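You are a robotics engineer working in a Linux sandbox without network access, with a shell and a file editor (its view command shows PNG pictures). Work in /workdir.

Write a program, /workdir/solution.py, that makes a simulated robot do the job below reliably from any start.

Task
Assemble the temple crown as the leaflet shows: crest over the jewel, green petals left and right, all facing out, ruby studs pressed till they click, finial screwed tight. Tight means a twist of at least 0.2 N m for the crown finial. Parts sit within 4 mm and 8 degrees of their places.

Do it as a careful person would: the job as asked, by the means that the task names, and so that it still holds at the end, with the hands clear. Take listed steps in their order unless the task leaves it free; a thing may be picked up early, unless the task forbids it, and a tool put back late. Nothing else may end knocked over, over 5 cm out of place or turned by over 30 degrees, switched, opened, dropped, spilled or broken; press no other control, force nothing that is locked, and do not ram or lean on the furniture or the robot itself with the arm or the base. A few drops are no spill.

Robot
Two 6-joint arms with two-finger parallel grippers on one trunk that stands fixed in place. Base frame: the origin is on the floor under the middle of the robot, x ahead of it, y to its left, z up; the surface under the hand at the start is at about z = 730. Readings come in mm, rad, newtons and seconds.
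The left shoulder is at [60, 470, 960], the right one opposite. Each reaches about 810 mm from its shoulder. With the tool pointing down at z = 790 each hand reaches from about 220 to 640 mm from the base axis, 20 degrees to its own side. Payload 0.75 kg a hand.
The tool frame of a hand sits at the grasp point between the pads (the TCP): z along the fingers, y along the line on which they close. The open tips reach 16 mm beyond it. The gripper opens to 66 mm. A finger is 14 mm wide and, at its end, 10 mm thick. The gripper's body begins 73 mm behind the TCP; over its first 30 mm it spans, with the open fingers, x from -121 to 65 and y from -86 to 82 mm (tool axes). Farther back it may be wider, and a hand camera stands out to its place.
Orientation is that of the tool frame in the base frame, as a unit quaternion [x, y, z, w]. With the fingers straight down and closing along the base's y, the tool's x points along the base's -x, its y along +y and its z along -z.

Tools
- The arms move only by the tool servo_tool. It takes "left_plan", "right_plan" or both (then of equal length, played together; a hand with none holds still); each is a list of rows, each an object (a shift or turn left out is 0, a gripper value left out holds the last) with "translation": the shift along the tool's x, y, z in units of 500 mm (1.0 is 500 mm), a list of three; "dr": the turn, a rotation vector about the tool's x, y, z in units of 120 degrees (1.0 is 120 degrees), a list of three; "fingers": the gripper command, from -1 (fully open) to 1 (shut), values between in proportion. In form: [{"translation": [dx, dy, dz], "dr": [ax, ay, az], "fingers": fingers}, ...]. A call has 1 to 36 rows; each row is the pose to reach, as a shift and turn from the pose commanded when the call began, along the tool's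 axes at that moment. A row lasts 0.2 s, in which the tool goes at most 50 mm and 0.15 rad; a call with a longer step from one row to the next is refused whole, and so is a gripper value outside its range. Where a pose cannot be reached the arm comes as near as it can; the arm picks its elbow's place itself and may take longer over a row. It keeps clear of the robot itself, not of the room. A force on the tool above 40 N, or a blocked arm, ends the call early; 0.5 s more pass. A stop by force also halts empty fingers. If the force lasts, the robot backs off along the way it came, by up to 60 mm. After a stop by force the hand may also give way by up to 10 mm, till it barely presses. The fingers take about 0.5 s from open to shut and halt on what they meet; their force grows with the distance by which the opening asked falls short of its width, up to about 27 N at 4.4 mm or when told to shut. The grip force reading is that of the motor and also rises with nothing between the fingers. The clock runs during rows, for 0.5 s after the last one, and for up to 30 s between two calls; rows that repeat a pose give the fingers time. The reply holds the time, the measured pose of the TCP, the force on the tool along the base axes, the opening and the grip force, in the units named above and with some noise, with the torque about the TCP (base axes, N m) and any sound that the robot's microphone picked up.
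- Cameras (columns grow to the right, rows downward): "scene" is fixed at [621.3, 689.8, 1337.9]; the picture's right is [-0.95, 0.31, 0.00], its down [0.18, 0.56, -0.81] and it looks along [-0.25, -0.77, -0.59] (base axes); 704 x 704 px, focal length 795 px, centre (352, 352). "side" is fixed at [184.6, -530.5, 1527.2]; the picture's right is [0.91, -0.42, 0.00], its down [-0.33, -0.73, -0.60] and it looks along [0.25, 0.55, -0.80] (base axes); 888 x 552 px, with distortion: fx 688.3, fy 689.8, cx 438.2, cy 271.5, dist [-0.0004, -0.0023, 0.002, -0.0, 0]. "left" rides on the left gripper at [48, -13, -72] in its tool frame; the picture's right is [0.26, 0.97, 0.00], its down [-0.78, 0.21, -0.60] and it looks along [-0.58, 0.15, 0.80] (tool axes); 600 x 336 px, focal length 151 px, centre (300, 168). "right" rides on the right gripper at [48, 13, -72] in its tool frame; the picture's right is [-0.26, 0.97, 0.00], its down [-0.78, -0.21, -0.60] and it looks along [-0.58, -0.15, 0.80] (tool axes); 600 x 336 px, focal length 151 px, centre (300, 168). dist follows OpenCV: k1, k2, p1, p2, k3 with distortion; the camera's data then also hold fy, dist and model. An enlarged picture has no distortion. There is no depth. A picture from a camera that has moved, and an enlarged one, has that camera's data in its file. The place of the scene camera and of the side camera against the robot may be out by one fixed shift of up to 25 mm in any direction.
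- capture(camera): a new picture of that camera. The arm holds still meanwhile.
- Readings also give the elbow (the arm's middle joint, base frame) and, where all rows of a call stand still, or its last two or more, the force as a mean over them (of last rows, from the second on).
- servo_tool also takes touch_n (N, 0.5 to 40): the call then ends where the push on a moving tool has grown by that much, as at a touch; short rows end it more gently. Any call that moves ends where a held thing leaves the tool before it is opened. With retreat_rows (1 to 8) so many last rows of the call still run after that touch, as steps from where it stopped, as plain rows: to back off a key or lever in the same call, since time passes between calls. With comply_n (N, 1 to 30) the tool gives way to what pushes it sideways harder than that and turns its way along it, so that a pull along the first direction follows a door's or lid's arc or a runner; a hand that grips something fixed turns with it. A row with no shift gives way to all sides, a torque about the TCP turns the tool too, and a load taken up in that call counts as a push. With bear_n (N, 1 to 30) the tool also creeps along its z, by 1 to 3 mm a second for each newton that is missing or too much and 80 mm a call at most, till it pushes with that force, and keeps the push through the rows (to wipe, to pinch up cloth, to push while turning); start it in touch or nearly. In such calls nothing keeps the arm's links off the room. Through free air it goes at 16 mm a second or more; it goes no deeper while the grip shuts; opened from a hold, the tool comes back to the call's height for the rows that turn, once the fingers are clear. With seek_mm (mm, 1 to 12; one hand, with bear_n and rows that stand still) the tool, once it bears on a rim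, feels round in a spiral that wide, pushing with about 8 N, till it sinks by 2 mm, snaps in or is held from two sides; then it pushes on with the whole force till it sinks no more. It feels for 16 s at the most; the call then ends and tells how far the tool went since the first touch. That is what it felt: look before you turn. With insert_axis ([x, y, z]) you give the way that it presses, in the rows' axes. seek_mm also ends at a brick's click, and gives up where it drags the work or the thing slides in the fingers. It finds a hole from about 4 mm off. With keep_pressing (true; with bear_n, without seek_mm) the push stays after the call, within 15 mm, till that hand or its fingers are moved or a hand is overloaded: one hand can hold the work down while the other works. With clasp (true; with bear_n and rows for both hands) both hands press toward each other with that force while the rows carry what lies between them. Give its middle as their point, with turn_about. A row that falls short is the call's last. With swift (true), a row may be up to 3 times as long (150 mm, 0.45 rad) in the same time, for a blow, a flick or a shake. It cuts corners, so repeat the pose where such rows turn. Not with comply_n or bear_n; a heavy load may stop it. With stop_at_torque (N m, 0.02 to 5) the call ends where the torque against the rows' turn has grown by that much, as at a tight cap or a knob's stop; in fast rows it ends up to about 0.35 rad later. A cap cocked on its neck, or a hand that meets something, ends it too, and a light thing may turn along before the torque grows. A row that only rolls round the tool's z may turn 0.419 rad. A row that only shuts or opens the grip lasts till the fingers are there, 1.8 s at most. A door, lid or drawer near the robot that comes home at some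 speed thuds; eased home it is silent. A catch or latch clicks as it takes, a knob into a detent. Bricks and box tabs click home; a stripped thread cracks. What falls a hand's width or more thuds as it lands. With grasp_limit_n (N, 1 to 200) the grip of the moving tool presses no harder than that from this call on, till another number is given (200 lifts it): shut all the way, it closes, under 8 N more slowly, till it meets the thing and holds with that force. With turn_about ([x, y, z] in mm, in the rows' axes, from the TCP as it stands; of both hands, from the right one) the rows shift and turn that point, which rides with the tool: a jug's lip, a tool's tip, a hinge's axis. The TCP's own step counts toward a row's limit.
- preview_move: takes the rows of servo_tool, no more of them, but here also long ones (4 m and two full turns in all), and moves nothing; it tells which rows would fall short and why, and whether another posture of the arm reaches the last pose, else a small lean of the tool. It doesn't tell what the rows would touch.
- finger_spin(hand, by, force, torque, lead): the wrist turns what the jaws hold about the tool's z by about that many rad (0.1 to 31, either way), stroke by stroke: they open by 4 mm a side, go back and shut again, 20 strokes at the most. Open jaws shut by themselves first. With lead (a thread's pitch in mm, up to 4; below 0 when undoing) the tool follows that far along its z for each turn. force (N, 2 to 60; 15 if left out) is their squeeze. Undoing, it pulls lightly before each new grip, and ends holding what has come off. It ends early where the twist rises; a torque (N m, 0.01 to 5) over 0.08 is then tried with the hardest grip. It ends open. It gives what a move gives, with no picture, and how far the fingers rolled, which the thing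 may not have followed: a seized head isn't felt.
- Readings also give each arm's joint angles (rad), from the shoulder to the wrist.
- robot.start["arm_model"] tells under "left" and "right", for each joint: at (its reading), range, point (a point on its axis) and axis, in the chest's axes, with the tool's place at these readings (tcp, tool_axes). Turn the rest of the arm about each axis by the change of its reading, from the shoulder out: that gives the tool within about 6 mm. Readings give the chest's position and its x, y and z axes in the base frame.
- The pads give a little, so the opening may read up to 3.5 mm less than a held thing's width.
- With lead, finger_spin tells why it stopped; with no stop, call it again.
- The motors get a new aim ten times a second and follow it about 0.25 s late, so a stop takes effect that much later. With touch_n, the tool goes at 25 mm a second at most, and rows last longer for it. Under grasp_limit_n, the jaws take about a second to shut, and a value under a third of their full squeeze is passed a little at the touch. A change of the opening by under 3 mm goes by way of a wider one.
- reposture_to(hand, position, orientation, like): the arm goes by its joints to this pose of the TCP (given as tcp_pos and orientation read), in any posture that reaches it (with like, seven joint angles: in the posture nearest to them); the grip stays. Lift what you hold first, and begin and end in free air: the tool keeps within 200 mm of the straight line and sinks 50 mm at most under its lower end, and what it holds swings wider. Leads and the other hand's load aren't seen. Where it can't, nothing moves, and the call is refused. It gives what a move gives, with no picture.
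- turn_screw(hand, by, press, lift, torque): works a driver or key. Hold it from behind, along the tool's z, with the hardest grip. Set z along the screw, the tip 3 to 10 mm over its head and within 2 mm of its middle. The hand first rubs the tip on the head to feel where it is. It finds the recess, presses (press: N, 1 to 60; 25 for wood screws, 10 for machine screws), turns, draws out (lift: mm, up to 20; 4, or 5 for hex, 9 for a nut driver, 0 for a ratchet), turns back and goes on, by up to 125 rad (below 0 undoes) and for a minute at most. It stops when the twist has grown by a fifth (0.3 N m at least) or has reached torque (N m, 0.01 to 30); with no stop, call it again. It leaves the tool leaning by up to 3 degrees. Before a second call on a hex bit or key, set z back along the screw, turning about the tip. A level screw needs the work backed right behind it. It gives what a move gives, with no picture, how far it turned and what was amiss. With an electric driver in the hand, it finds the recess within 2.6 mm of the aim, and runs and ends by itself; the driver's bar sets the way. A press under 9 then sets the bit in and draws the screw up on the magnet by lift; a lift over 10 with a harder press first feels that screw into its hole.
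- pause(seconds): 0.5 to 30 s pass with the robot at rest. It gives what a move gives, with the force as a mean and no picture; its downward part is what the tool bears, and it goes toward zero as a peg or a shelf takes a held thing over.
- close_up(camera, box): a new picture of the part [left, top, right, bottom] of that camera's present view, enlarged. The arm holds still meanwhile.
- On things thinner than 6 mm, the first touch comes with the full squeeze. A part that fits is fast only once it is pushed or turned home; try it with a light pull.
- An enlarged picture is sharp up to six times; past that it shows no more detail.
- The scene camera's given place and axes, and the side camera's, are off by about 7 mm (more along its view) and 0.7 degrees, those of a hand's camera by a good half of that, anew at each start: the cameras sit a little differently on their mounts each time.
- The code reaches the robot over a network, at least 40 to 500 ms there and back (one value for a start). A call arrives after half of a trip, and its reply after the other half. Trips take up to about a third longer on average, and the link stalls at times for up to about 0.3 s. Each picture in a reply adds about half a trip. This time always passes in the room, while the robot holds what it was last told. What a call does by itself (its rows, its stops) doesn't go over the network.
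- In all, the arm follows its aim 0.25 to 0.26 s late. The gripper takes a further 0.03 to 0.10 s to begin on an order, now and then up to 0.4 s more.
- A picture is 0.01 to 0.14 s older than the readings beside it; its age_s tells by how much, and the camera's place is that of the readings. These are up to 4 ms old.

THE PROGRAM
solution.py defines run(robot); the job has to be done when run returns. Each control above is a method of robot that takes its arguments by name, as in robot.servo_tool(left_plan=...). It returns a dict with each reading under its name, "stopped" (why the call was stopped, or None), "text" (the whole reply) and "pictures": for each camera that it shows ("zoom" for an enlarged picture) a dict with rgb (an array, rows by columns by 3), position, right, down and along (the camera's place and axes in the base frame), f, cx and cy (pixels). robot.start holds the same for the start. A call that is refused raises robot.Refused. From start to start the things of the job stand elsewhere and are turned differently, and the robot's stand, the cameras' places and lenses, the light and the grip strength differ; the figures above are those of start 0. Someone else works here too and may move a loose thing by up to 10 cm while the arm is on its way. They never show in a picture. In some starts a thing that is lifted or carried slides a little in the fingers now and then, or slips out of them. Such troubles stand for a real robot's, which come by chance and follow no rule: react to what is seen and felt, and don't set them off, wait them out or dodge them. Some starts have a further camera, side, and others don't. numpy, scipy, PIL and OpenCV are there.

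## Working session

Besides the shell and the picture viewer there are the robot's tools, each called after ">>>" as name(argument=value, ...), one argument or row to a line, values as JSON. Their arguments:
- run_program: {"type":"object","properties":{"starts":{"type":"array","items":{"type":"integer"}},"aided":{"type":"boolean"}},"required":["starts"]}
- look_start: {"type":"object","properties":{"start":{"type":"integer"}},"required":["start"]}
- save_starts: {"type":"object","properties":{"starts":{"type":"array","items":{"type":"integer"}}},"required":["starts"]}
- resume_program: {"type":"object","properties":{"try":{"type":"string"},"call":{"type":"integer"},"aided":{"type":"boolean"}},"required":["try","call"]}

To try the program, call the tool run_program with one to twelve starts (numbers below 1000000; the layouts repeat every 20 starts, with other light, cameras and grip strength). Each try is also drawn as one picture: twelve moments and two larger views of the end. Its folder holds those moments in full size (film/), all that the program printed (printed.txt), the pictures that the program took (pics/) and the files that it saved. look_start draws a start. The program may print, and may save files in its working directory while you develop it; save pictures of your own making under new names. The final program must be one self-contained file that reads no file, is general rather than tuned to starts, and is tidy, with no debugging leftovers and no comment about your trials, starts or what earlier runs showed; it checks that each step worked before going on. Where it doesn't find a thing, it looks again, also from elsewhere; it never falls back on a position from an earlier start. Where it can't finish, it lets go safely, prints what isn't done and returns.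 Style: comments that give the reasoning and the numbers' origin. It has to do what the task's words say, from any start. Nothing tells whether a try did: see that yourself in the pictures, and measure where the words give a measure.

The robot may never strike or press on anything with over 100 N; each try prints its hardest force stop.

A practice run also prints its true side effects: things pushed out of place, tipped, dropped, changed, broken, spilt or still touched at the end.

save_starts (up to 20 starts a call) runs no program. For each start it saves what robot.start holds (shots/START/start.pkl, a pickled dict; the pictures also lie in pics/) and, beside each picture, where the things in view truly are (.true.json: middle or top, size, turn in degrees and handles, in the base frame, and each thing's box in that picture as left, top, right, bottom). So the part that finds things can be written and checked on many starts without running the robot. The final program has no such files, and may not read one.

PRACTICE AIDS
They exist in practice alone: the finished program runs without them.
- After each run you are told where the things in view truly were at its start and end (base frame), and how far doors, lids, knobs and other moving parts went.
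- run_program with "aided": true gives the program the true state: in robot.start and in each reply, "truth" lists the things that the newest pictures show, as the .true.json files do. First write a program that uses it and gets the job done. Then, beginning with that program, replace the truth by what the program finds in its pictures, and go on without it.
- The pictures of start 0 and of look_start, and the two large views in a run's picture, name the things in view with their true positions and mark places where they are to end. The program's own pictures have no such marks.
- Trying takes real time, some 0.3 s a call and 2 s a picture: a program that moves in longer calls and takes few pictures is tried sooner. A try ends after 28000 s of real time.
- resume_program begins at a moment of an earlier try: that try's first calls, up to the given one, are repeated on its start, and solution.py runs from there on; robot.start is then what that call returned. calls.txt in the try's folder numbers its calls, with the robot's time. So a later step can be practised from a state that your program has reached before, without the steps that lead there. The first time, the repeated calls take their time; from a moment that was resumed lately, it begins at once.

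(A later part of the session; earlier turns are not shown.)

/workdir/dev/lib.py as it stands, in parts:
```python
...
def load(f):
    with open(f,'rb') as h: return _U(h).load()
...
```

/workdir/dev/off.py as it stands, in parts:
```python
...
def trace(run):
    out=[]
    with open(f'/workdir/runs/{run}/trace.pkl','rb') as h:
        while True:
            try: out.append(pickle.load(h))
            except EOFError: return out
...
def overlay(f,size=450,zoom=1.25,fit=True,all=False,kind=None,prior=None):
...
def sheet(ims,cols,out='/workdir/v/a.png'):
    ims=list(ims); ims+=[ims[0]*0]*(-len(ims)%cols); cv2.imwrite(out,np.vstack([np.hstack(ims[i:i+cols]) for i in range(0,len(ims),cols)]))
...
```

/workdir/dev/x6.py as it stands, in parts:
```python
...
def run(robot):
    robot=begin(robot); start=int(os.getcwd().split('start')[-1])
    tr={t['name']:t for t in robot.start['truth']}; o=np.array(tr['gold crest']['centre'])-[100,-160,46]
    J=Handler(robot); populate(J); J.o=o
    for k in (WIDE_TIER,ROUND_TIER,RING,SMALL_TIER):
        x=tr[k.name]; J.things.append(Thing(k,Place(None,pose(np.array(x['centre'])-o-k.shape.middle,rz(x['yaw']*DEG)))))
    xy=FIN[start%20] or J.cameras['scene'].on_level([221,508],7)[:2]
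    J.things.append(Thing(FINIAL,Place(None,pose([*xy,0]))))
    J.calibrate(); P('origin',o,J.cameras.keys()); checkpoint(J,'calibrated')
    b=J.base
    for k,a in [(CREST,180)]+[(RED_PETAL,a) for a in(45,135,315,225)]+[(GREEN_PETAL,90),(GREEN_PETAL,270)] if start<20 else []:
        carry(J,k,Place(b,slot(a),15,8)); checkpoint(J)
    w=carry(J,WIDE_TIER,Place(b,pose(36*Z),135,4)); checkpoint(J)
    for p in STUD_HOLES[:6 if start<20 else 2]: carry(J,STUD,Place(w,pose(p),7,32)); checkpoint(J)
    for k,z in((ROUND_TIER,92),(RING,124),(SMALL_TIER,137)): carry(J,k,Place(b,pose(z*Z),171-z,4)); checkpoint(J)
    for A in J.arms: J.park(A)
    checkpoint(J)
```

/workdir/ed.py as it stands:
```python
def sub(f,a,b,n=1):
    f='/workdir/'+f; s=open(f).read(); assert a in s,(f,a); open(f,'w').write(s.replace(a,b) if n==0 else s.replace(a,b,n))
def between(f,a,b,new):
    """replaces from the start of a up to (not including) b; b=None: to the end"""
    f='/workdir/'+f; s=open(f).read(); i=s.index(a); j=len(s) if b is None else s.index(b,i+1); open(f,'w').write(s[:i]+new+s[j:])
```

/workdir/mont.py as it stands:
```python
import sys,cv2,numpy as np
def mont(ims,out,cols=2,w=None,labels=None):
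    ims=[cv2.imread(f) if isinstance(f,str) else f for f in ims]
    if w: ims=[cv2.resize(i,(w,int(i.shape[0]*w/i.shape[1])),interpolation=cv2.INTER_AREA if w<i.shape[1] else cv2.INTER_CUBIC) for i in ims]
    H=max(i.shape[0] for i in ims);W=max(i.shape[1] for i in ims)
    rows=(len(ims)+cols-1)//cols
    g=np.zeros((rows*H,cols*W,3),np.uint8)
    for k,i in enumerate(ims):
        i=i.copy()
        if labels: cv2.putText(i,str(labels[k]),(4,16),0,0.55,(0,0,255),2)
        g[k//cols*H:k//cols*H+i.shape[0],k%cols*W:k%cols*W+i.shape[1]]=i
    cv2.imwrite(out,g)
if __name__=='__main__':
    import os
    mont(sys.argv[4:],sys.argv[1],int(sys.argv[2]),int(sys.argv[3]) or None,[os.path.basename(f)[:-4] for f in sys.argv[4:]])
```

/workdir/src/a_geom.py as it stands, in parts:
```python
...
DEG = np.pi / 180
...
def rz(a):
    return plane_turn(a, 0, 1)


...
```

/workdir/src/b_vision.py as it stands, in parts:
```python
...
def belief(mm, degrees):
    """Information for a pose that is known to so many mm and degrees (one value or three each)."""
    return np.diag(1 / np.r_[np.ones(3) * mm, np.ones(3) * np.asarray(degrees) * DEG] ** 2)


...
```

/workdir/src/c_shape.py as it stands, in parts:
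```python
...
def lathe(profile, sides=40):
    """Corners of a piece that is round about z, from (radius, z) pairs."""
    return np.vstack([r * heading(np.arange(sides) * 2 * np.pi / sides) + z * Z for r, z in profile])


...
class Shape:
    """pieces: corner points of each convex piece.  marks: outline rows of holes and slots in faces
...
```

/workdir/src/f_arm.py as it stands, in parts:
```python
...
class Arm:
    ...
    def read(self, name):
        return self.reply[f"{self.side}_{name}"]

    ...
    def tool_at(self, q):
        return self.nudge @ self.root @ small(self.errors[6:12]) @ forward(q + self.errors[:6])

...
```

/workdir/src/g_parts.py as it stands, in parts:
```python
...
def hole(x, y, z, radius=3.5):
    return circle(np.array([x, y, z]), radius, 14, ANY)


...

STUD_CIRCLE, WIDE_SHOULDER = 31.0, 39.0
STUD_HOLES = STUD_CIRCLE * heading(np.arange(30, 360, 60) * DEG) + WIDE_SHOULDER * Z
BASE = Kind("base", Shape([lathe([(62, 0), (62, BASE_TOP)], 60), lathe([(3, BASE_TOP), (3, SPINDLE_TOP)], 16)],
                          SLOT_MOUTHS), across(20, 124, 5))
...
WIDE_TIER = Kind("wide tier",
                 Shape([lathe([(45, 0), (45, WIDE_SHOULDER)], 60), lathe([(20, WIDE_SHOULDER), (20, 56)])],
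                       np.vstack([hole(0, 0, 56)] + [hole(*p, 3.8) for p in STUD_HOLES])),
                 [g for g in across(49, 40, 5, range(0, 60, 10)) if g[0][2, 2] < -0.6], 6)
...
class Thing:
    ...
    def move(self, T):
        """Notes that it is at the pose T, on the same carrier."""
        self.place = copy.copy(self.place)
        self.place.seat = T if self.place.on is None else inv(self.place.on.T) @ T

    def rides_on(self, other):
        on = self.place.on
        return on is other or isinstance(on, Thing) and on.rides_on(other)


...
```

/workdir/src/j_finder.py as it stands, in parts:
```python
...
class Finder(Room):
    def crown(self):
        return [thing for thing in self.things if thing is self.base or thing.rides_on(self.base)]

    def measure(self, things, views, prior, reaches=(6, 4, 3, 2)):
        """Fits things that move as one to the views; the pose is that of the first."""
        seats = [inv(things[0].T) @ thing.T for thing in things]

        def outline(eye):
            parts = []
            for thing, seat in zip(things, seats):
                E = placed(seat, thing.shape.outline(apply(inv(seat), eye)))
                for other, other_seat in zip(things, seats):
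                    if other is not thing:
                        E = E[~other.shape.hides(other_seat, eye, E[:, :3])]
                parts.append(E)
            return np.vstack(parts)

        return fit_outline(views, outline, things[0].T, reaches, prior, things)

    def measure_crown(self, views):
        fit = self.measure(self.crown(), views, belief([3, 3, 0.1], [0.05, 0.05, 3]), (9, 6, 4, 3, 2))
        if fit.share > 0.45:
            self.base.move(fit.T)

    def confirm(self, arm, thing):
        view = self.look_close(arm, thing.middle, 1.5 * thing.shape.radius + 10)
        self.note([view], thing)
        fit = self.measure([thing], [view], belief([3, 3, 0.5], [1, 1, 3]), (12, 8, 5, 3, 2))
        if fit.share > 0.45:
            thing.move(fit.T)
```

View /workdir/v/a.png

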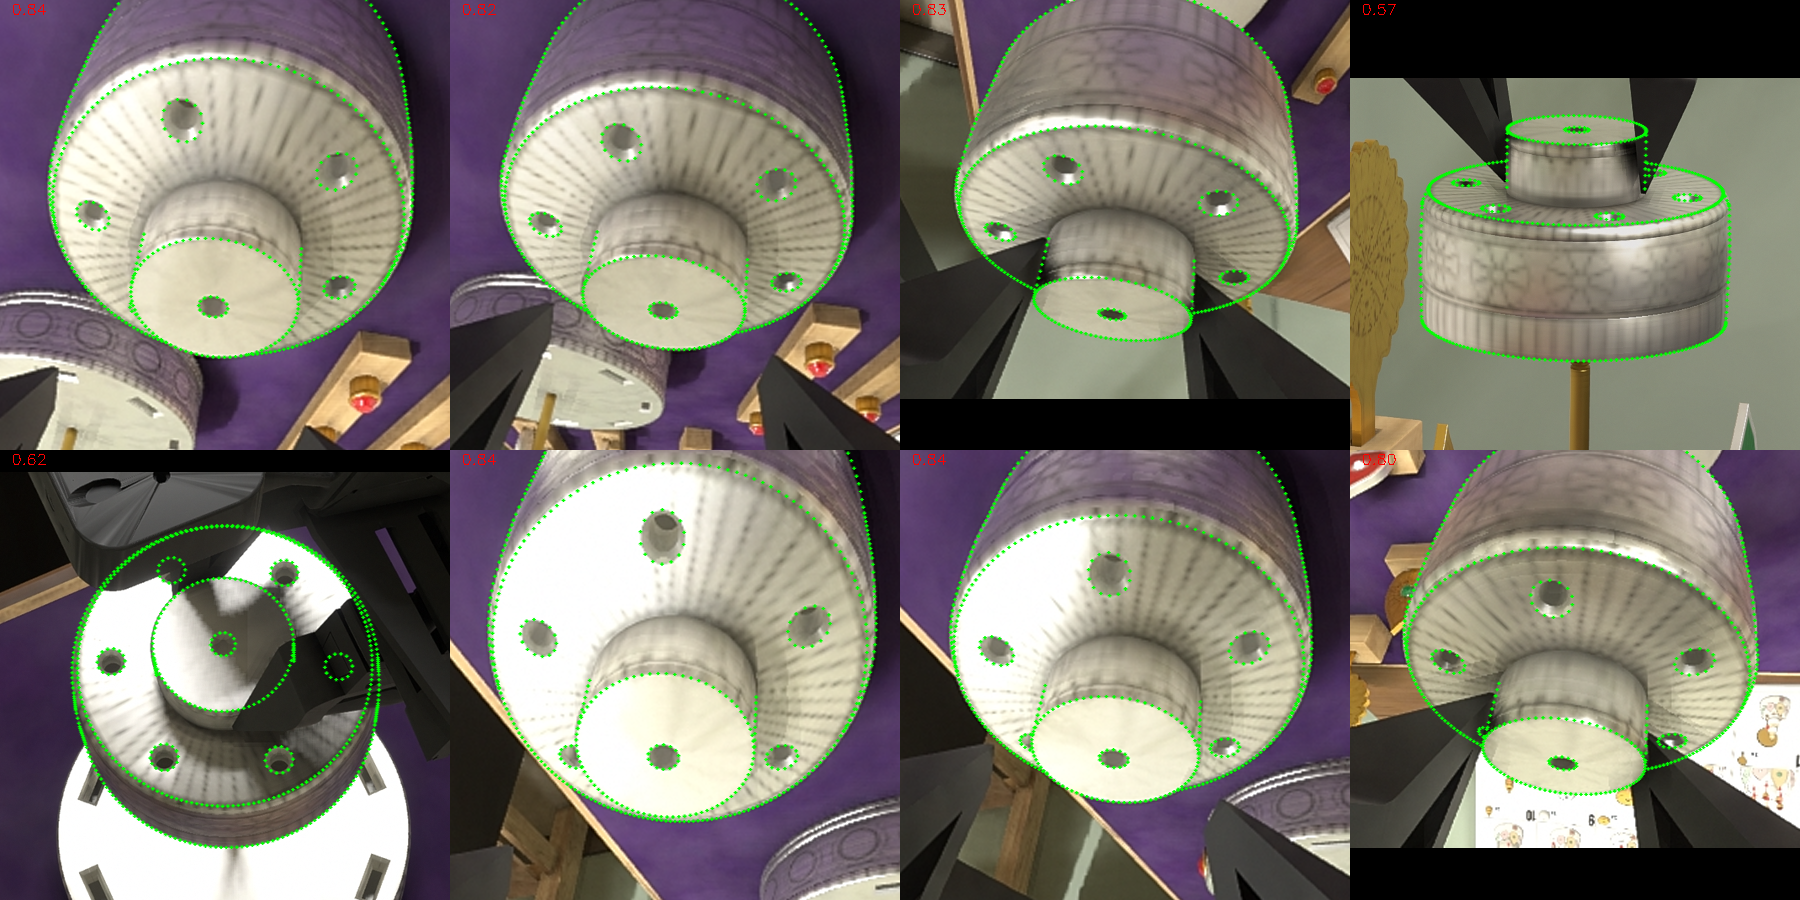

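```bash
cd /workdir && python3 - <<'E'
from ed import *
sub('src/g_parts.py','31.0, 39.0','33.0, 38.0')
sub('src/g_parts.py','Shape([lathe([(45, 0), (45, WIDE_SHOULDER)], 60), lathe([(20, WIDE_SHOULDER), (20, 56)])],','Shape([lathe([(44.7, 0), (45.1, 20), (44.5, 34), (42.7, WIDE_SHOULDER)], 60),\n                        lathe([(20, WIDE_SHOULDER), (20, 56)])],')
sub('src/g_parts.py','hole(*p, 3.8)','hole(*p, 4.0)')
sub('dev/x6.py',"rz(x['yaw']*DEG)","rz((x['yaw']+30)*DEG)")
between('src/j_finder.py','    def crown(self)','    def measure(','''    def with_riders(self, carrier):
        return [carrier] + [thing for thing in self.things if thing.rides_on(carrier)]

    def crown(self):
        return self.with_riders(self.base)

''')
between('src/j_finder.py','    def measure_crown','    def confirm','''    def measure_crown(self, views):
        """Follows the base, which slides on the mat, and the wide tier, which turns on the spindle."""
        for thing in self.crown():
            if thing.kind in (BASE, WIDE_TIER):
                prior = belief([3, 3, 0.1], [0.05, 0.05, 3]) if thing is self.base else belief([0.6, 0.6, 0.2], [0.1, 0.1, 5])
                fit = self.measure(self.with_riders(thing), views, prior, (9, 6, 4, 3, 2))
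                if fit.share > 0.45:
                    thing.move(fit.T)

''')
E
./build.sh dev/lib.py dev/hooks.py dev/x6.py
```

```text
(no output)
```

>>> run_program(
  starts=[0,1,14,39],
  aided=true,
)

```text
start 0: the program ran to its end; ended at 987 s after 900 calls; force stops 0; side effects: none; picture: runs/015_start0/film.png
truly, at the start (base frame, mm): red petal middle [342.0, -176.0, 780.0], turned -90.0 degrees; green petal middle [342.0, -246.0, 780.0], turned -90.0 degrees; red petal middle [342.0, -316.0, 780.0], turned -90.0 degrees; red petal middle [412.0, -176.0, 780.0], turned -90.0 degrees; red petal middle [412.0, -246.0, 780.0], turned -90.0 degrees; green petal middle [412.0, -316.0, 780.0], turned -90.0 degrees; gold crest middle [492.0, -186.0, 791.0], turned -90.0 degrees; halo middle [567.0, -301.0, 828.0], turned -90.0 degrees; wide tier middle [447.0, 105.0, 773.0], turned -7.0 degrees; round tier middle [314.0, 336.0, 761.0], turned 153.0 degrees; beaded ring middle [535.0, 222.0, 751.0], turned 102.0 degrees; small tier middle [493.0, 327.0, 758.0], turned 6.0 degrees; ruby stud middle [522.0, 24.0, 760.0], turned -90.0 degrees; ruby stud middle [522.0, -26.0, 760.0], turned -90.0 degrees; ruby stud middle [522.0, -76.0, 760.0], turned -90.0 degrees; ruby stud middle [572.0, 24.0, 760.0], turned -90.0 degrees
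truly, at the end (base frame, mm): red petal middle [339.0, -82.0, 796.0], turned -47.0 degrees; green petal middle [375.0, -99.0, 796.0], turned -2.0 degrees; red petal middle [412.0, -85.0, 796.0], turned 43.0 degrees; red petal middle [342.0, -9.0, 796.0], turned -137.0 degrees; red petal middle [416.0, -11.0, 797.0], turned 133.0 degrees; green petal middle [377.0, 6.0, 797.0], turned 178.0 degrees; gold crest middle [325.0, -45.0, 807.0], turned -92.0 degrees; halo middle [567.0, -301.0, 828.0], turned -90.0 degrees; wide tier middle [377.0, -47.0, 809.0], turned -32.0 degrees; round tier middle [395.0, -6.0, 840.0], turned -106.0 degrees; beaded ring middle [494.0, -110.0, 751.0], turned -24.0 degrees; small tier middle [485.0, -55.0, 758.0], turned 135.0 degrees; ruby stud middle [350.0, -30.0, 822.0], turned -107.0 degrees; ruby stud middle [405.0, -65.0, 824.0], turned 4.0 degrees; ruby stud middle [348.0, -63.0, 822.0], turned -74.0 degrees; ruby stud middle [438.0, 1.0, 751.0], turned -15.0 degrees

start 1: the program ran to its end; ended at 430 s after 323 calls; force stops 0; side effects: tc petal0 is still touched; picture: runs/015_start1/film.png
truly, at the start (base frame, mm): red petal middle [292.0, -126.0, 780.0], turned -90.0 degrees; green petal middle [292.0, -196.0, 780.0], turned -90.0 degrees; red petal middle [292.0, -266.0, 780.0], turned -90.0 degrees; red petal middle [362.0, -126.0, 780.0], turned -90.0 degrees; red petal middle [362.0, -196.0, 780.0], turned -90.0 degrees; green petal middle [362.0, -266.0, 780.0], turned -90.0 degrees; gold crest middle [442.0, -136.0, 791.0], turned -90.0 degrees; halo middle [517.0, -251.0, 828.0], turned -90.0 degrees; wide tier middle [347.0, 150.0, 773.0], turned 173.0 degrees; round tier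 middle [412.0, 263.0, 761.0], turned 126.0 degrees; beaded ring middle [491.0, 304.0, 751.0], turned -68.0 degrees; small tier middle [429.0, 443.0, 743.0], turned -76.0 degrees; ruby stud middle [472.0, 74.0, 760.0], turned -90.0 degrees; ruby stud middle [472.0, 24.0, 760.0], turned -90.0 degrees; ruby stud middle [472.0, -26.0, 760.0], turned -90.0 degrees; ruby stud middle [522.0, 74.0, 760.0], turned -90.0 degrees
truly, at the end (base frame, mm): red petal middle [385.0, 57.0, 822.0], turned 136.0 degrees; green petal middle [292.0, -196.0, 780.0], turned -90.0 degrees; red petal middle [292.0, -266.0, 780.0], turned -90.0 degrees; red petal middle [362.0, -126.0, 780.0], turned -90.0 degrees; red petal middle [362.0, -196.0, 780.0], turned -90.0 degrees; green petal middle [362.0, -266.0, 780.0], turned -90.0 degrees; gold crest middle [293.0, 26.0, 807.0], turned -92.0 degrees; halo middle [517.0, -251.0, 828.0], turned -90.0 degrees; wide tier middle [347.0, 150.0, 773.0], turned 173.0 degrees; round tier middle [412.0, 263.0, 761.0], turned 126.0 degrees; beaded ring middle [491.0, 304.0, 751.0], turned -68.0 degrees; small tier middle [429.0, 443.0, 743.0], turned -76.0 degrees; ruby stud middle [472.0, 74.0, 760.0], turned -90.0 degrees; ruby stud middle [472.0, 24.0, 760.0], turned -90.0 degrees; ruby stud middle [472.0, -26.0, 760.0], turned -90.0 degrees; ruby stud middle [522.0, 74.0, 760.0], turned -90.0 degrees

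start 14: the program ran to its end; ended at 979 s after 780 calls; force stops 3, the hardest at 44 N; side effects: none; picture: runs/015_start14/film.png
truly, at the start (base frame, mm): red petal middle [342.0, -126.0, 780.0], turned -90.0 degrees; green petal middle [342.0, -196.0, 780.0], turned -90.0 degrees; red petal middle [342.0, -266.0, 780.0], turned -90.0 degrees; red petal middle [412.0, -126.0, 780.0], turned -90.0 degrees; red petal middle [412.0, -196.0, 780.0], turned -90.0 degrees; green petal middle [412.0, -266.0, 780.0], turned -90.0 degrees; gold crest middle [492.0, -136.0, 791.0], turned -90.0 degrees; halo middle [567.0, -251.0, 828.0], turned -90.0 degrees; wide tier middle [381.0, 284.0, 773.0], turned -105.0 degrees; round tier middle [423.0, 476.0, 746.0], turned -153.0 degrees; beaded ring middle [583.0, 235.0, 751.0], turned 116.0 degrees; small tier middle [299.0, 380.0, 758.0], turned -93.0 degrees; ruby stud middle [522.0, 74.0, 760.0], turned -90.0 degrees; ruby stud middle [522.0, 24.0, 760.0], turned -90.0 degrees; ruby stud middle [522.0, -26.0, 760.0], turned -90.0 degrees; ruby stud middle [572.0, 74.0, 760.0], turned -90.0 degrees
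truly, at the end (base frame, mm): red petal middle [431.0, 64.0, 796.0], turned 135.0 degrees; green petal middle [394.0, -25.0, 796.0], turned 0.0 degrees; red petal middle [358.0, -9.0, 796.0], turned -46.0 degrees; red petal middle [358.0, 64.0, 796.0], turned -134.0 degrees; red petal middle [431.0, -10.0, 796.0], turned 45.0 degrees; green petal middle [395.0, 79.0, 796.0], turned -180.0 degrees; gold crest middle [342.0, 28.0, 807.0], turned -90.0 degrees; halo middle [567.0, -251.0, 828.0], turned -90.0 degrees; wide tier middle [395.0, 27.0, 809.0], turned 89.0 degrees; round tier middle [395.0, 27.0, 853.0], turned 7.0 degrees; beaded ring middle [394.0, 28.0, 875.0], turned 89.0 degrees; small tier middle [394.0, 28.0, 895.0], turned 18.0 degrees; ruby stud middle [395.0, 59.0, 822.0], turned -114.0 degrees; ruby stud middle [504.0, 46.0, 751.0], turned -159.0 degrees; ruby stud middle [366.0, 11.0, 822.0], turned -84.0 degrees; ruby stud middle [367.0, 44.0, 822.0], turned -107.0 degrees

start 39: the program ran to its end; ended at 419 s after 304 calls; force stops 1, the hardest at 43 N; side effects: none; picture: runs/015_start39/film.png
truly, at the start (base frame, mm): red petal middle [342.0, -176.0, 780.0], turned -90.0 degrees; green petal middle [342.0, -246.0, 780.0], turned -90.0 degrees; red petal middle [342.0, -316.0, 780.0], turned -90.0 degrees; red petal middle [412.0, -176.0, 780.0], turned -90.0 degrees; red petal middle [412.0, -246.0, 780.0], turned -90.0 degrees; green petal middle [412.0, -316.0, 780.0], turned -90.0 degrees; gold crest middle [492.0, -186.0, 791.0], turned -90.0 degrees; halo middle [567.0, -301.0, 828.0], turned -90.0 degrees; wide tier middle [344.0, 129.0, 773.0], turned 10.0 degrees; round tier middle [326.0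, 244.0, 761.0], turned -88.0 degrees; beaded ring middle [447.0, 161.0, 751.0], turned 43.0 degrees; small tier middle [531.0, 160.0, 758.0], turned -16.0 degrees; ruby stud middle [522.0, 24.0, 760.0], turned -90.0 degrees; ruby stud middle [522.0, -26.0, 760.0], turned -90.0 degrees; ruby stud middle [522.0, -76.0, 760.0], turned -90.0 degrees; ruby stud middle [572.0, 24.0, 760.0], turned -90.0 degrees
truly, at the end (base frame, mm): red petal middle [342.0, -176.0, 780.0], turned -90.0 degrees; green petal middle [342.0, -246.0, 780.0], turned -90.0 degrees; red petal middle [342.0, -316.0, 780.0], turned -90.0 degrees; red petal middle [412.0, -176.0, 780.0], turned -90.0 degrees; red petal middle [412.0, -246.0, 780.0], turned -90.0 degrees; green petal middle [412.0, -316.0, 780.0], turned -90.0 degrees; gold crest middle [492.0, -186.0, 791.0], turned -90.0 degrees; halo middle [567.0, -301.0, 828.0], turned -90.0 degrees; wide tier middle [392.0, -26.0, 809.0], turned -27.0 degrees; round tier middle [392.0, -28.0, 853.0], turned 69.0 degrees; beaded ring middle [392.0, -27.0, 875.0], turned 81.0 degrees; small tier middle [393.0, -27.0, 895.0], turned -89.0 degrees; ruby stud middle [522.0, 24.0, 760.0], turned -90.0 degrees; ruby stud middle [522.0, -26.0, 760.0], turned -90.0 degrees; ruby stud middle [363.0, -12.0, 824.0], turned -154.0 degrees; ruby stud middle [572.0, 24.0, 760.0], turned -90.0 degrees
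```

```bash
cd /workdir; cat > summ.py <<'E'
import sys,re
for r in sys.argv[1:]:
    print('---',r); cur=None
    for l in open(f'/workdir/runs/{r}/log.txt'):
        if '==' in l:
            if cur: print(cur)
            cur=re.sub(r'\s+',' ',l.strip().replace('== ','')); 
        elif cur:
            if 'nudge' in l: cur+=' N'
            elif 'sink to' in l and 'to -1' not in l: cur+=' +' if 'True' in l else ' -'
            elif '!!' in l: cur+=' CLICK' if 'click' in l else ' STOP' if 'stopped' in l else ' !'+l[l.index('['   ,5):][:60].strip()
            elif 'press' in l: cur+=' p'
            elif 'fit' in l and float(l.split(' v ')[1].split()[1])<0.45: cur+=' lowfit('+l.split('fit')[1].split()[0]+')'
            elif 'Trouble' in l or 'Error' in l: cur+=' '+l.strip()[:90]
    print(cur)
E
python3 summ.py 015_start0 015_start1 015_start14 015_start39
```

```text
--- 015_start0
[37 50] crest [ 100. -160. 20.] -> [-52. 0. 36.] R 2.2 lean -23 + p p
[77 90] red petal [ 20. -220. 20.] -> [-0.1 52.5 36.2] R 0.4 lean -23 - N p
[112 132] red petal [ 0.1 52.2 36.1] -> [36.8 36.9 36.1] L 1.0 lean 30 + p p
[155 182] red petal [ 20. -150. 20.] -> [-37.8 36.1 36. ] R 2.2 lean 23 + p p
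[194 226] red petal [ -50. -290. 20.] -> [ 36.6 -37.4 35.7] R 1.4 lean 30 + p p
[230 266] red petal [ -50. -150. 20.] -> [-36.9 -37.4 35.7] R 0.7 lean 30 - N p p
[268 302] green petal [ 20. -290. 20.] -> [-0.3 51.9 35.5] R 0.7 lean -30 + p p
[307 352] green petal [ -50. -220. 20.] -> [ -0. -52.5 36. ] R 0.6 lean -30 + p p
[346 395] wide tier [ 55. 131. 0.] -> [-0.1 -0.3 35.6] L 0.6 lean 30 + p
[395 454] ruby stud [130. 50. 12.] -> [-28.5 17.3 73.4] L 3.1 lean 23 + !['heard: snap'] p p p p p p p p !['heard: pop'] lowfit(ruby)
[448 504] ruby stud [130. -50. 12.] -> [-27.3 -17.4 74. ] R 2.4 lean 23 + !['heard: snap'] p p p p p p p p !['heard: pop'] lowfit(ruby)
[493 554] ruby stud [180. -50. 12.] -> [ 1.4 -32.7 74.1] R 1.2 lean -30 + !['heard: snap'] p p p p p p p p !['heard: pop']
[547 609] ruby stud [130. 0. 12.] -> [ 31.2 -15.8 74.3] R 3.2 lean 23 - N !['heard: snap'] p p p p p p p p !['heard: pop'] lowfit(ruby)
[589 653] ruby stud [180. 50. 12.] -> [30.3 16.5 74.5] L 4.3 lean -38 lowfit(base) lowfit(wide) - N + p p p p p p p p lowfit(ruby)
[692 768] ruby stud [180. 0. 12.] -> [ 1.6 32.7 74.4] L 4.0 lean 45 lowfit(base) lowfit(wide) lowfit(ruby) + p p p p p p p p !['heard: thud'] lowfit(ruby)
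[739 814] round tier [-78. 362. 0.] -> [ 1.5 -0.5 91.3] L 0.2 lean -23 lowfit(base) lowfit(wide) + p lowfit(round)
[803 877] beaded ring [143. 248. -0.5] -> [ 1.5 -0.5 123.3] L 0.1 lean -15 lowfit(base) lowfit(wide) lowfit(beaded) - N p lowfit(beaded)
[864 945] small tier [101. 353. -0.5] -> [ 1.5 -0.5 136.3] L 0.1 lean -15 lowfit(base) lowfit(wide) + p !['heard: thud'] lowfit(small)
--- 015_start1
[37 62] crest [ 100. -160. 20.] -> [-52. 0. 36.] R 2.2 lean -23 + p p
[77 119] red petal [ -50. -150. 20.] -> [ -50. -150. 20.] R -0.3 lean 0 + p
[112 171] red petal [ -50. -150. 20.] -> [36.9 36.9 36.1] L 3.7 lean 30 STOP lowfit(red) - N - N - N - N - N - N - N - N - N - N raise Trouble(f"the {thing.kind.name} doesn't go in") <run_path>.Trouble: the red petal doesn't go in
--- 015_start14
[37 52] crest [ 100. -160. 20.] -> [-52. 0. 36.] R 2.2 lean -23 + p p
[76 98] red petal [ -50. -150. 20.] -> [ -50. -150. 20.] R -0.3 lean 0 + p
[115 148] red petal [ -50. -150. 20.] -> [36.9 36.6 35.8] L 2.7 lean 30 + p p
[153 198] red petal [ 20. -150. 20.] -> [-36. 37.2 36. ] R 4.3 lean 23 + p p
[192 247] red petal [ 20. -220. 20.] -> [ 37.6 -36.5 35.9] R 1.2 lean 30 + p p
[228 295] red petal [ -50. -290. 20.] -> [-36.3 -34.8 36. ] R 1.1 lean 30 + p p
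[264 335] green petal [ 20. -290. 20.] -> [ 1.5 54.2 36.2] R 3.0 lean 38 + p p
[298 375] green petal [ -50. -220. 20.] -> [ 1. -50.3 35.8] R 0.6 lean -30 + p p lowfit(green)
[333 424] wide tier [-11. 260. 0.] -> [ 1.1 2.3 35.7] L 0.6 lean 30 + p
[377 488] ruby stud [130. 50. 12.] -> [ 1.8 35.6 73.8] L 0.6 lean 23 + !['heard: snap'] p p p p p p p STOP p
[423 538] ruby stud [180. 50. 12.] -> [-26.5 19.6 74.1] L 3.5 lean 23 + !['heard: snap'] p p p p p p p p !['heard: pop']
[463 583] ruby stud [130. -50. 12.] -> [-27.2 -14.3 74.1] R 3.0 lean 23 + !['heard: snap'] p p p p p p p p STOP
[506 636] ruby stud [180. -50. 12.] -> [ 2. -30.9 74. ] R 1.9 lean -38 + !['heard: snap'] p p p p p p p STOP p lowfit(ruby)
[553 700] ruby stud [180. 0. 12.] -> [ 30. -13.6 74.2] R 5.7 lean 45 + p p p p p p p p lowfit(ruby)
[606 763] ruby stud [130. 0. 12.] -> [31.1 20.6 74.1] L 2.4 lean -23 + !['heard: snap'] p p p p p p p !['heard: pop'] p lowfit(ruby)
[659 827] round tier [ 31. 452. -15.] -> [ 1.9 4.4 91.6] L -0.2 lean -7 + p
[700 878] beaded ring [191. 211. -0.5] -> [ 2. 3.8 123.7] L -0.0 lean 15 + p
[742 929] small tier [-93. 356. -0.5] -> [ 2.1 3.9 136.7] L 0.1 lean -15 + p
--- 015_start39
[38 56] wide tier [-48. 155. 0.] -> [ 0. 0. 36.] L 0.6 lean 30 - N p !['heard: thud']
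[73 102] ruby stud [130. -50. 12.] -> [-28.4 16.8 74. ] R 0.3 lean 23 !['heard: snap'] + p p p p p p p p !['heard: pop']
[117 163] ruby stud [180. -50. 12.] -> [-28.6 -16.3 74.6] R 1.0 lean 30 + !['heard: snap'] p p p p p p p STOP p lowfit(ruby)
[164 223] round tier [-66. 270. 0.] -> [-0.3 0.4 92.3] L 0.2 lean -15 + p
[203 282] beaded ring [ 55. 187. -0.5] -> [ 0. 0.7 124.3] L 0.1 lean 15 + p
[238 328] small tier [139. 186. -0.5] -> [ -0.4 0.2 137.3] L 0.2 lean -15 + p
```

```bash
cd /workdir && show(){ awk -v a=$2 -v b=$3 '{split($1,x,"["); n=x[2]+0; if(n>=a&&n<=b) print}' runs/$1/log.txt | cut -c1-170; }; declare -f show > dev/sh.sh; show 015_start0 418 448; echo; show 015_start39 52 73; echo; show 015_start1 113 150
```

```text
[429 486]   descend [ 2.3 -0.2 20.4] -> [ 0.5 -0.8  8.8] in 14 turn [0.2 0.7 0.1]
[432 488]   sink to 3 True [0.6 1.1 1.9] in 3 F [0.9, -1.0, 3.1]
[433 489]    !! servo_tool None ['heard: snap']
[434 490]   sink to -1 False [1.1 0.1 1.1] in 2 F [-0.8, 0.7, 8.4]
[435 491]    press 4 [ 1.3 -0.1  1. ] F [-1.3, -1.0, 12.0] w 11.2
[436 492]    press 8 [1.3 0.  0.9] F [0.5, -2.6, 15.1] w 11.2
[437 493]    press 12 [ 1.2  0.8 -1.4] F [-1.1, -0.7, 15.7] w 11.5
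[438 494]    press 16 [ 1.4  0.8 -1.5] F [0.7, -3.4, 23.0] w 10.9
[439 496]    press 20 [ 1.4  0.9 -1.6] F [0.8, -2.0, 27.0] w 10.9
[440 496]    press 24 [ 1.5  0.8 -1.7] F [1.4, -3.2, 31.5] w 10.9
[441 498]    press 28 [ 1.6  1.1 -1.7] F [2.6, -6.6, 34.1] w 10.9
[442 499]    press 32 [ 1.6  1.2 -1.7] F [3.5, -6.3, 37.7] w 10.9
[443 500]    !! servo_tool None ['heard: pop']
[444 501]   grip 18.9 w 19.3 f 0.1 moved [-0.2 -0.3  0.4]
[448 504]   fit ruby stud 1 v 53 0.4 [ 1.4 -0.8 -2.1] [0.  1.  0.2]
[448 504]   truth [([365.0, -9.0, 822.0], -107.0, 0)] model [364.1 -10.4 822.2] base [1.2 0.4] 0.7110797827364386
[448 504] checkpoint 448 
[448 504] == ruby stud [130. -50.  12.] -> [-27.3 -17.4  74. ] R 2.4 lean 23

[58 84]   fit base 3 v 498 0.88 [ 0.1  0.2 -0. ] [-0.   0.  -0.2]
[58 84]   fit wide tier 3 v 545 0.67 [ 0.1 -0.7 -0. ] [-0.4 -0.3  0.3]
[63 90]   descend [ -0.3  -0.6 146.5] -> [ -0.4   0.2 131.5] in 5 turn [ 0.4 -0.3  0.2]
[65 92]   sink to 131 False [ -0.3  -0.1 130.8] in 2 F [0.8, -0.8, 0.7]
[66 94]    nudge 5 [ -1.1   0.1 126.4] F [1.8, -2.1, 2.7] w 39.7
[67 95]   sink to -1 False [ -0.2  -0.3 120.4] in 1 F [0.5, -0.2, 0.6]
[68 96]    press 4 [ -2.3   2.4 111.7] F [0.0, 0.0, -0.7] w 39.7
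[70 99]    !! servo_tool None ['heard: thud']
[70 99]   grip 47.7 w 47.6 f 0.1 moved [ 0.8 -0.  -1. ]
[73 102]   fit wide tier 1 v 215 0.73 [-0.  -0.1  1.2] [-0.2 -0.9  0.3]
[73 102]   truth [([392.0, -26.0, 809.0], -30.0, 0)] model [392.1 -25.8 809. ] base [0.1 0.2] -0.21856577856728662
[73 102] checkpoint 73 
[73 102] == ruby stud [130. -50.  12.] -> [-28.4  16.8  74. ] R 0.3 lean 23

[116 182]   fit red petal 1 v 157 0.81 [2.8 0.8 0.1] [ 0.3 -2.6  4.2]
[119 186]   fit red petal 1 v 108 0.53 [ 2.6 -1.5 -0.2] [-1.2 -2.7  4.1]
[123 191]   descend [-1.4  1.4 23.5] -> [ 0.2  0.  -0.3] in 4 turn [-0.  -0.   0.5]
[124 192]   grip 0 w 3.0 f 30.4 moved [-2.6 -0.4 -1.1]
[128 201]    !! servo_tool stopped in row 2 (left hand): the arm was blocked; the commanded pose is now the measured one ['stopped in row 2 (left hand): the arm was block
[137 210]   fit base 3 v 549 0.7 [0.4 1.6 0.3] [ 0.   0.1 -0.5]
[137 210]   fit red petal 3 v 81 0.29 [-0.  -1.  -0.5] [0.7 1.8 0.9]
[143 219]   descend [-0.7 -0.3 28.7] -> [ 0.5 -0.8 16.5] in 6 turn [-0.6 -0.   0.4]
[145 222]   sink to 11 False [ 1.4 -1.5 16.3] in 2 F [-1.3, 1.5, 8.3]
[146 224]    nudge 5 [ 1.9 -2.4 16.1] F [-1.4, 0.1, 14.6] w 2.8
```

```bash
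cd /workdir && cat > t15.py <<'E'
exec(open('dev/off.py').read())
def show(run,ck,a,b):
    J=load(f'runs/{run}/ck_{ck}.pkl'); A={x.side:x for x in J.arms}
    for t in trace(run):
        if a<=t['n']<=b:
            x=A[t['side']]; print(t['n'],t['by'][0][:5],t['by'][1][:5],len(t['aims']),'aim',x.tool_at(t['aims'][-1])[:3,3],'tool',x.tool_at(t['q'])[:3,3],'e',((t['aims'][-1]-t['q'])*1e3).round().astype(int),'F',t['F'],'q',t['q'].round(2).tolist() if t['n']==a else '')
if __name__=='__main__':
    exec(open('src/j_finder.py').read())
    for s in sys.argv[1:]:
        r,c,a,b=s.split(','); show(r,int(c),int(a),int(b)); print()
E
python3 t15.py 015_start1,77,122,129 015_start39,38,55,68; cat > t12.py <<'E'
exec(open('dev/off.py').read())
fs=sorted(glob.glob('runs/015_start1/p01[0-3]*'))[-6:]+sorted(glob.glob('runs/015_start14/p01[12]*'))[-2:]
sheet([overlay(f,fit=False,zoom=1.6) for f in fs],4)
E
rm v/a.png; python3 t12.py
```

```text
122 steer desce 1 aim [ -54.1 -145.8   61.5] tool [ -48.7 -147.4   67.6] e [ -4   1  19 -18 -16  10] F [-0.2  0.4  0.4] q [-1.17, 0.83, 1.22, -0.13, 0.52, 0.37]
123 steer desce 1 aim [ -54.3 -145.5   59.5] tool [ -48.9 -146.7   65.3] e [ -4   2  17 -24 -14  16] F [0.4 0.  1.3] q 
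124 follo grip 2 aim [ -54.3 -145.5   59.5] tool [ -51.6 -147.1   64.2] e [ -1   0  18 -14 -17  11] F [-1.4  2.9  3.7] q 
125 follo glide 7 aim [ -51.4 -152.   104.7] tool [ -53.7 -142.9   66.7] e [  1 -56  -7 -18  -1   4] F [  4.3 -10.8 -13.4] q 
126 follo glide 6 aim [ -51.7 -151.5  127.2] tool [ -54.7 -138.7   69.8] e [  0 -86  -6 -17  -8  -1] F [  7.  -11.9 -18.3] q 
127 follo glide 5 aim [ -51.9 -151.2  146.5] tool [ -55.1 -136.8   74.2] e [  -1 -109   -8  -17   -7    3] F [  8.  -16.5 -16.7] q 
128 follo glide 2 aim [ -52.2 -150.6  175.6] tool [ -52.8 -141.3   90.9] e [  -2 -135   -1  -12   12    3] F [ 0.2 -2.8  1. ] q 
129 follo glide 1 aim [ -51.4 -144.1  113.3] tool [ -53.2 -138.9   93.1] e [  0 -28  -7  -4  -3   0] F [-0.3 -1.6 -3.9] q 

55 steer desce 1 aim [ -4.   -0.  239.4] tool [ -2.9   0.7 242.7] e [ -4   4   3   5  -2 -10] F [ 1.2 -1.9  0.1] q [-1.08, 0.59, 1.02, 0.35, 1.16, -0.82]
59 steer desce 1 aim [ -4.    0.2 233.7] tool [ -3.3   1.1 235.5] e [-4  1  6  8 -8 -6] F [ 1.5 -2.  -0.5] q 
60 steer desce 1 aim [ -3.6   0.2 231.3] tool [ -2.2   1.8 234.4] e [ -3   1   9   3 -12  -2] F [-1.7  2.1 -1.5] q 
61 steer desce 1 aim [ -4.3  -0.4 229.2] tool [ -1.9   0.4 232. ] e [-3 -1  9 -4 -6 -1] F [ 1.3 -0.7  1.1] q 
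62 steer desce 1 aim [ -5.    0.7 227.8] tool [ -3.4   1.3 227.8] e [-2  1 -2 -3  4  0] F [ 0.   0.8 -1.7] q 
63 steer desce 1 aim [ -4.    0.2 228.1] tool [ -3.1   1.2 227.7] e [-2 -1  1 -1 -3  4] F [ 1.6 -3.2  0.4] q 
64 follo glide 1 aim [ -4.    0.2 226.1] tool [ -3.1   1.2 227.6] e [-2  0  6  0 -8  1] F [ 0.3 -0.1  0.1] q 
65 follo glide 1 aim [ -4.    0.2 224.1] tool [ -2.9   1.  227. ] e [ -2   1   9   2 -10  -1] F [ 0.8 -0.8  0.7] q 
66 press enter 3 aim [ -6.9   2.4 212.5] tool [ -3.6   1.1 222.6] e [-2 12  5 -8  9  7] F [ 1.8 -2.1  2.7] q 
67 follo glide 5 aim [ -3.9   0.2 212.1] tool [ -3.    1.  216.6] e [-2  5  5  0 -7  0] F [ 0.5 -0.2  0.6] q 
68 press put 3 aim [ -6.4   2.2 202.8] tool [ -4.4   2.8 207.9] e [-2  7  2 -5  0  5] F [ 0.   0.  -0.7] q 
```

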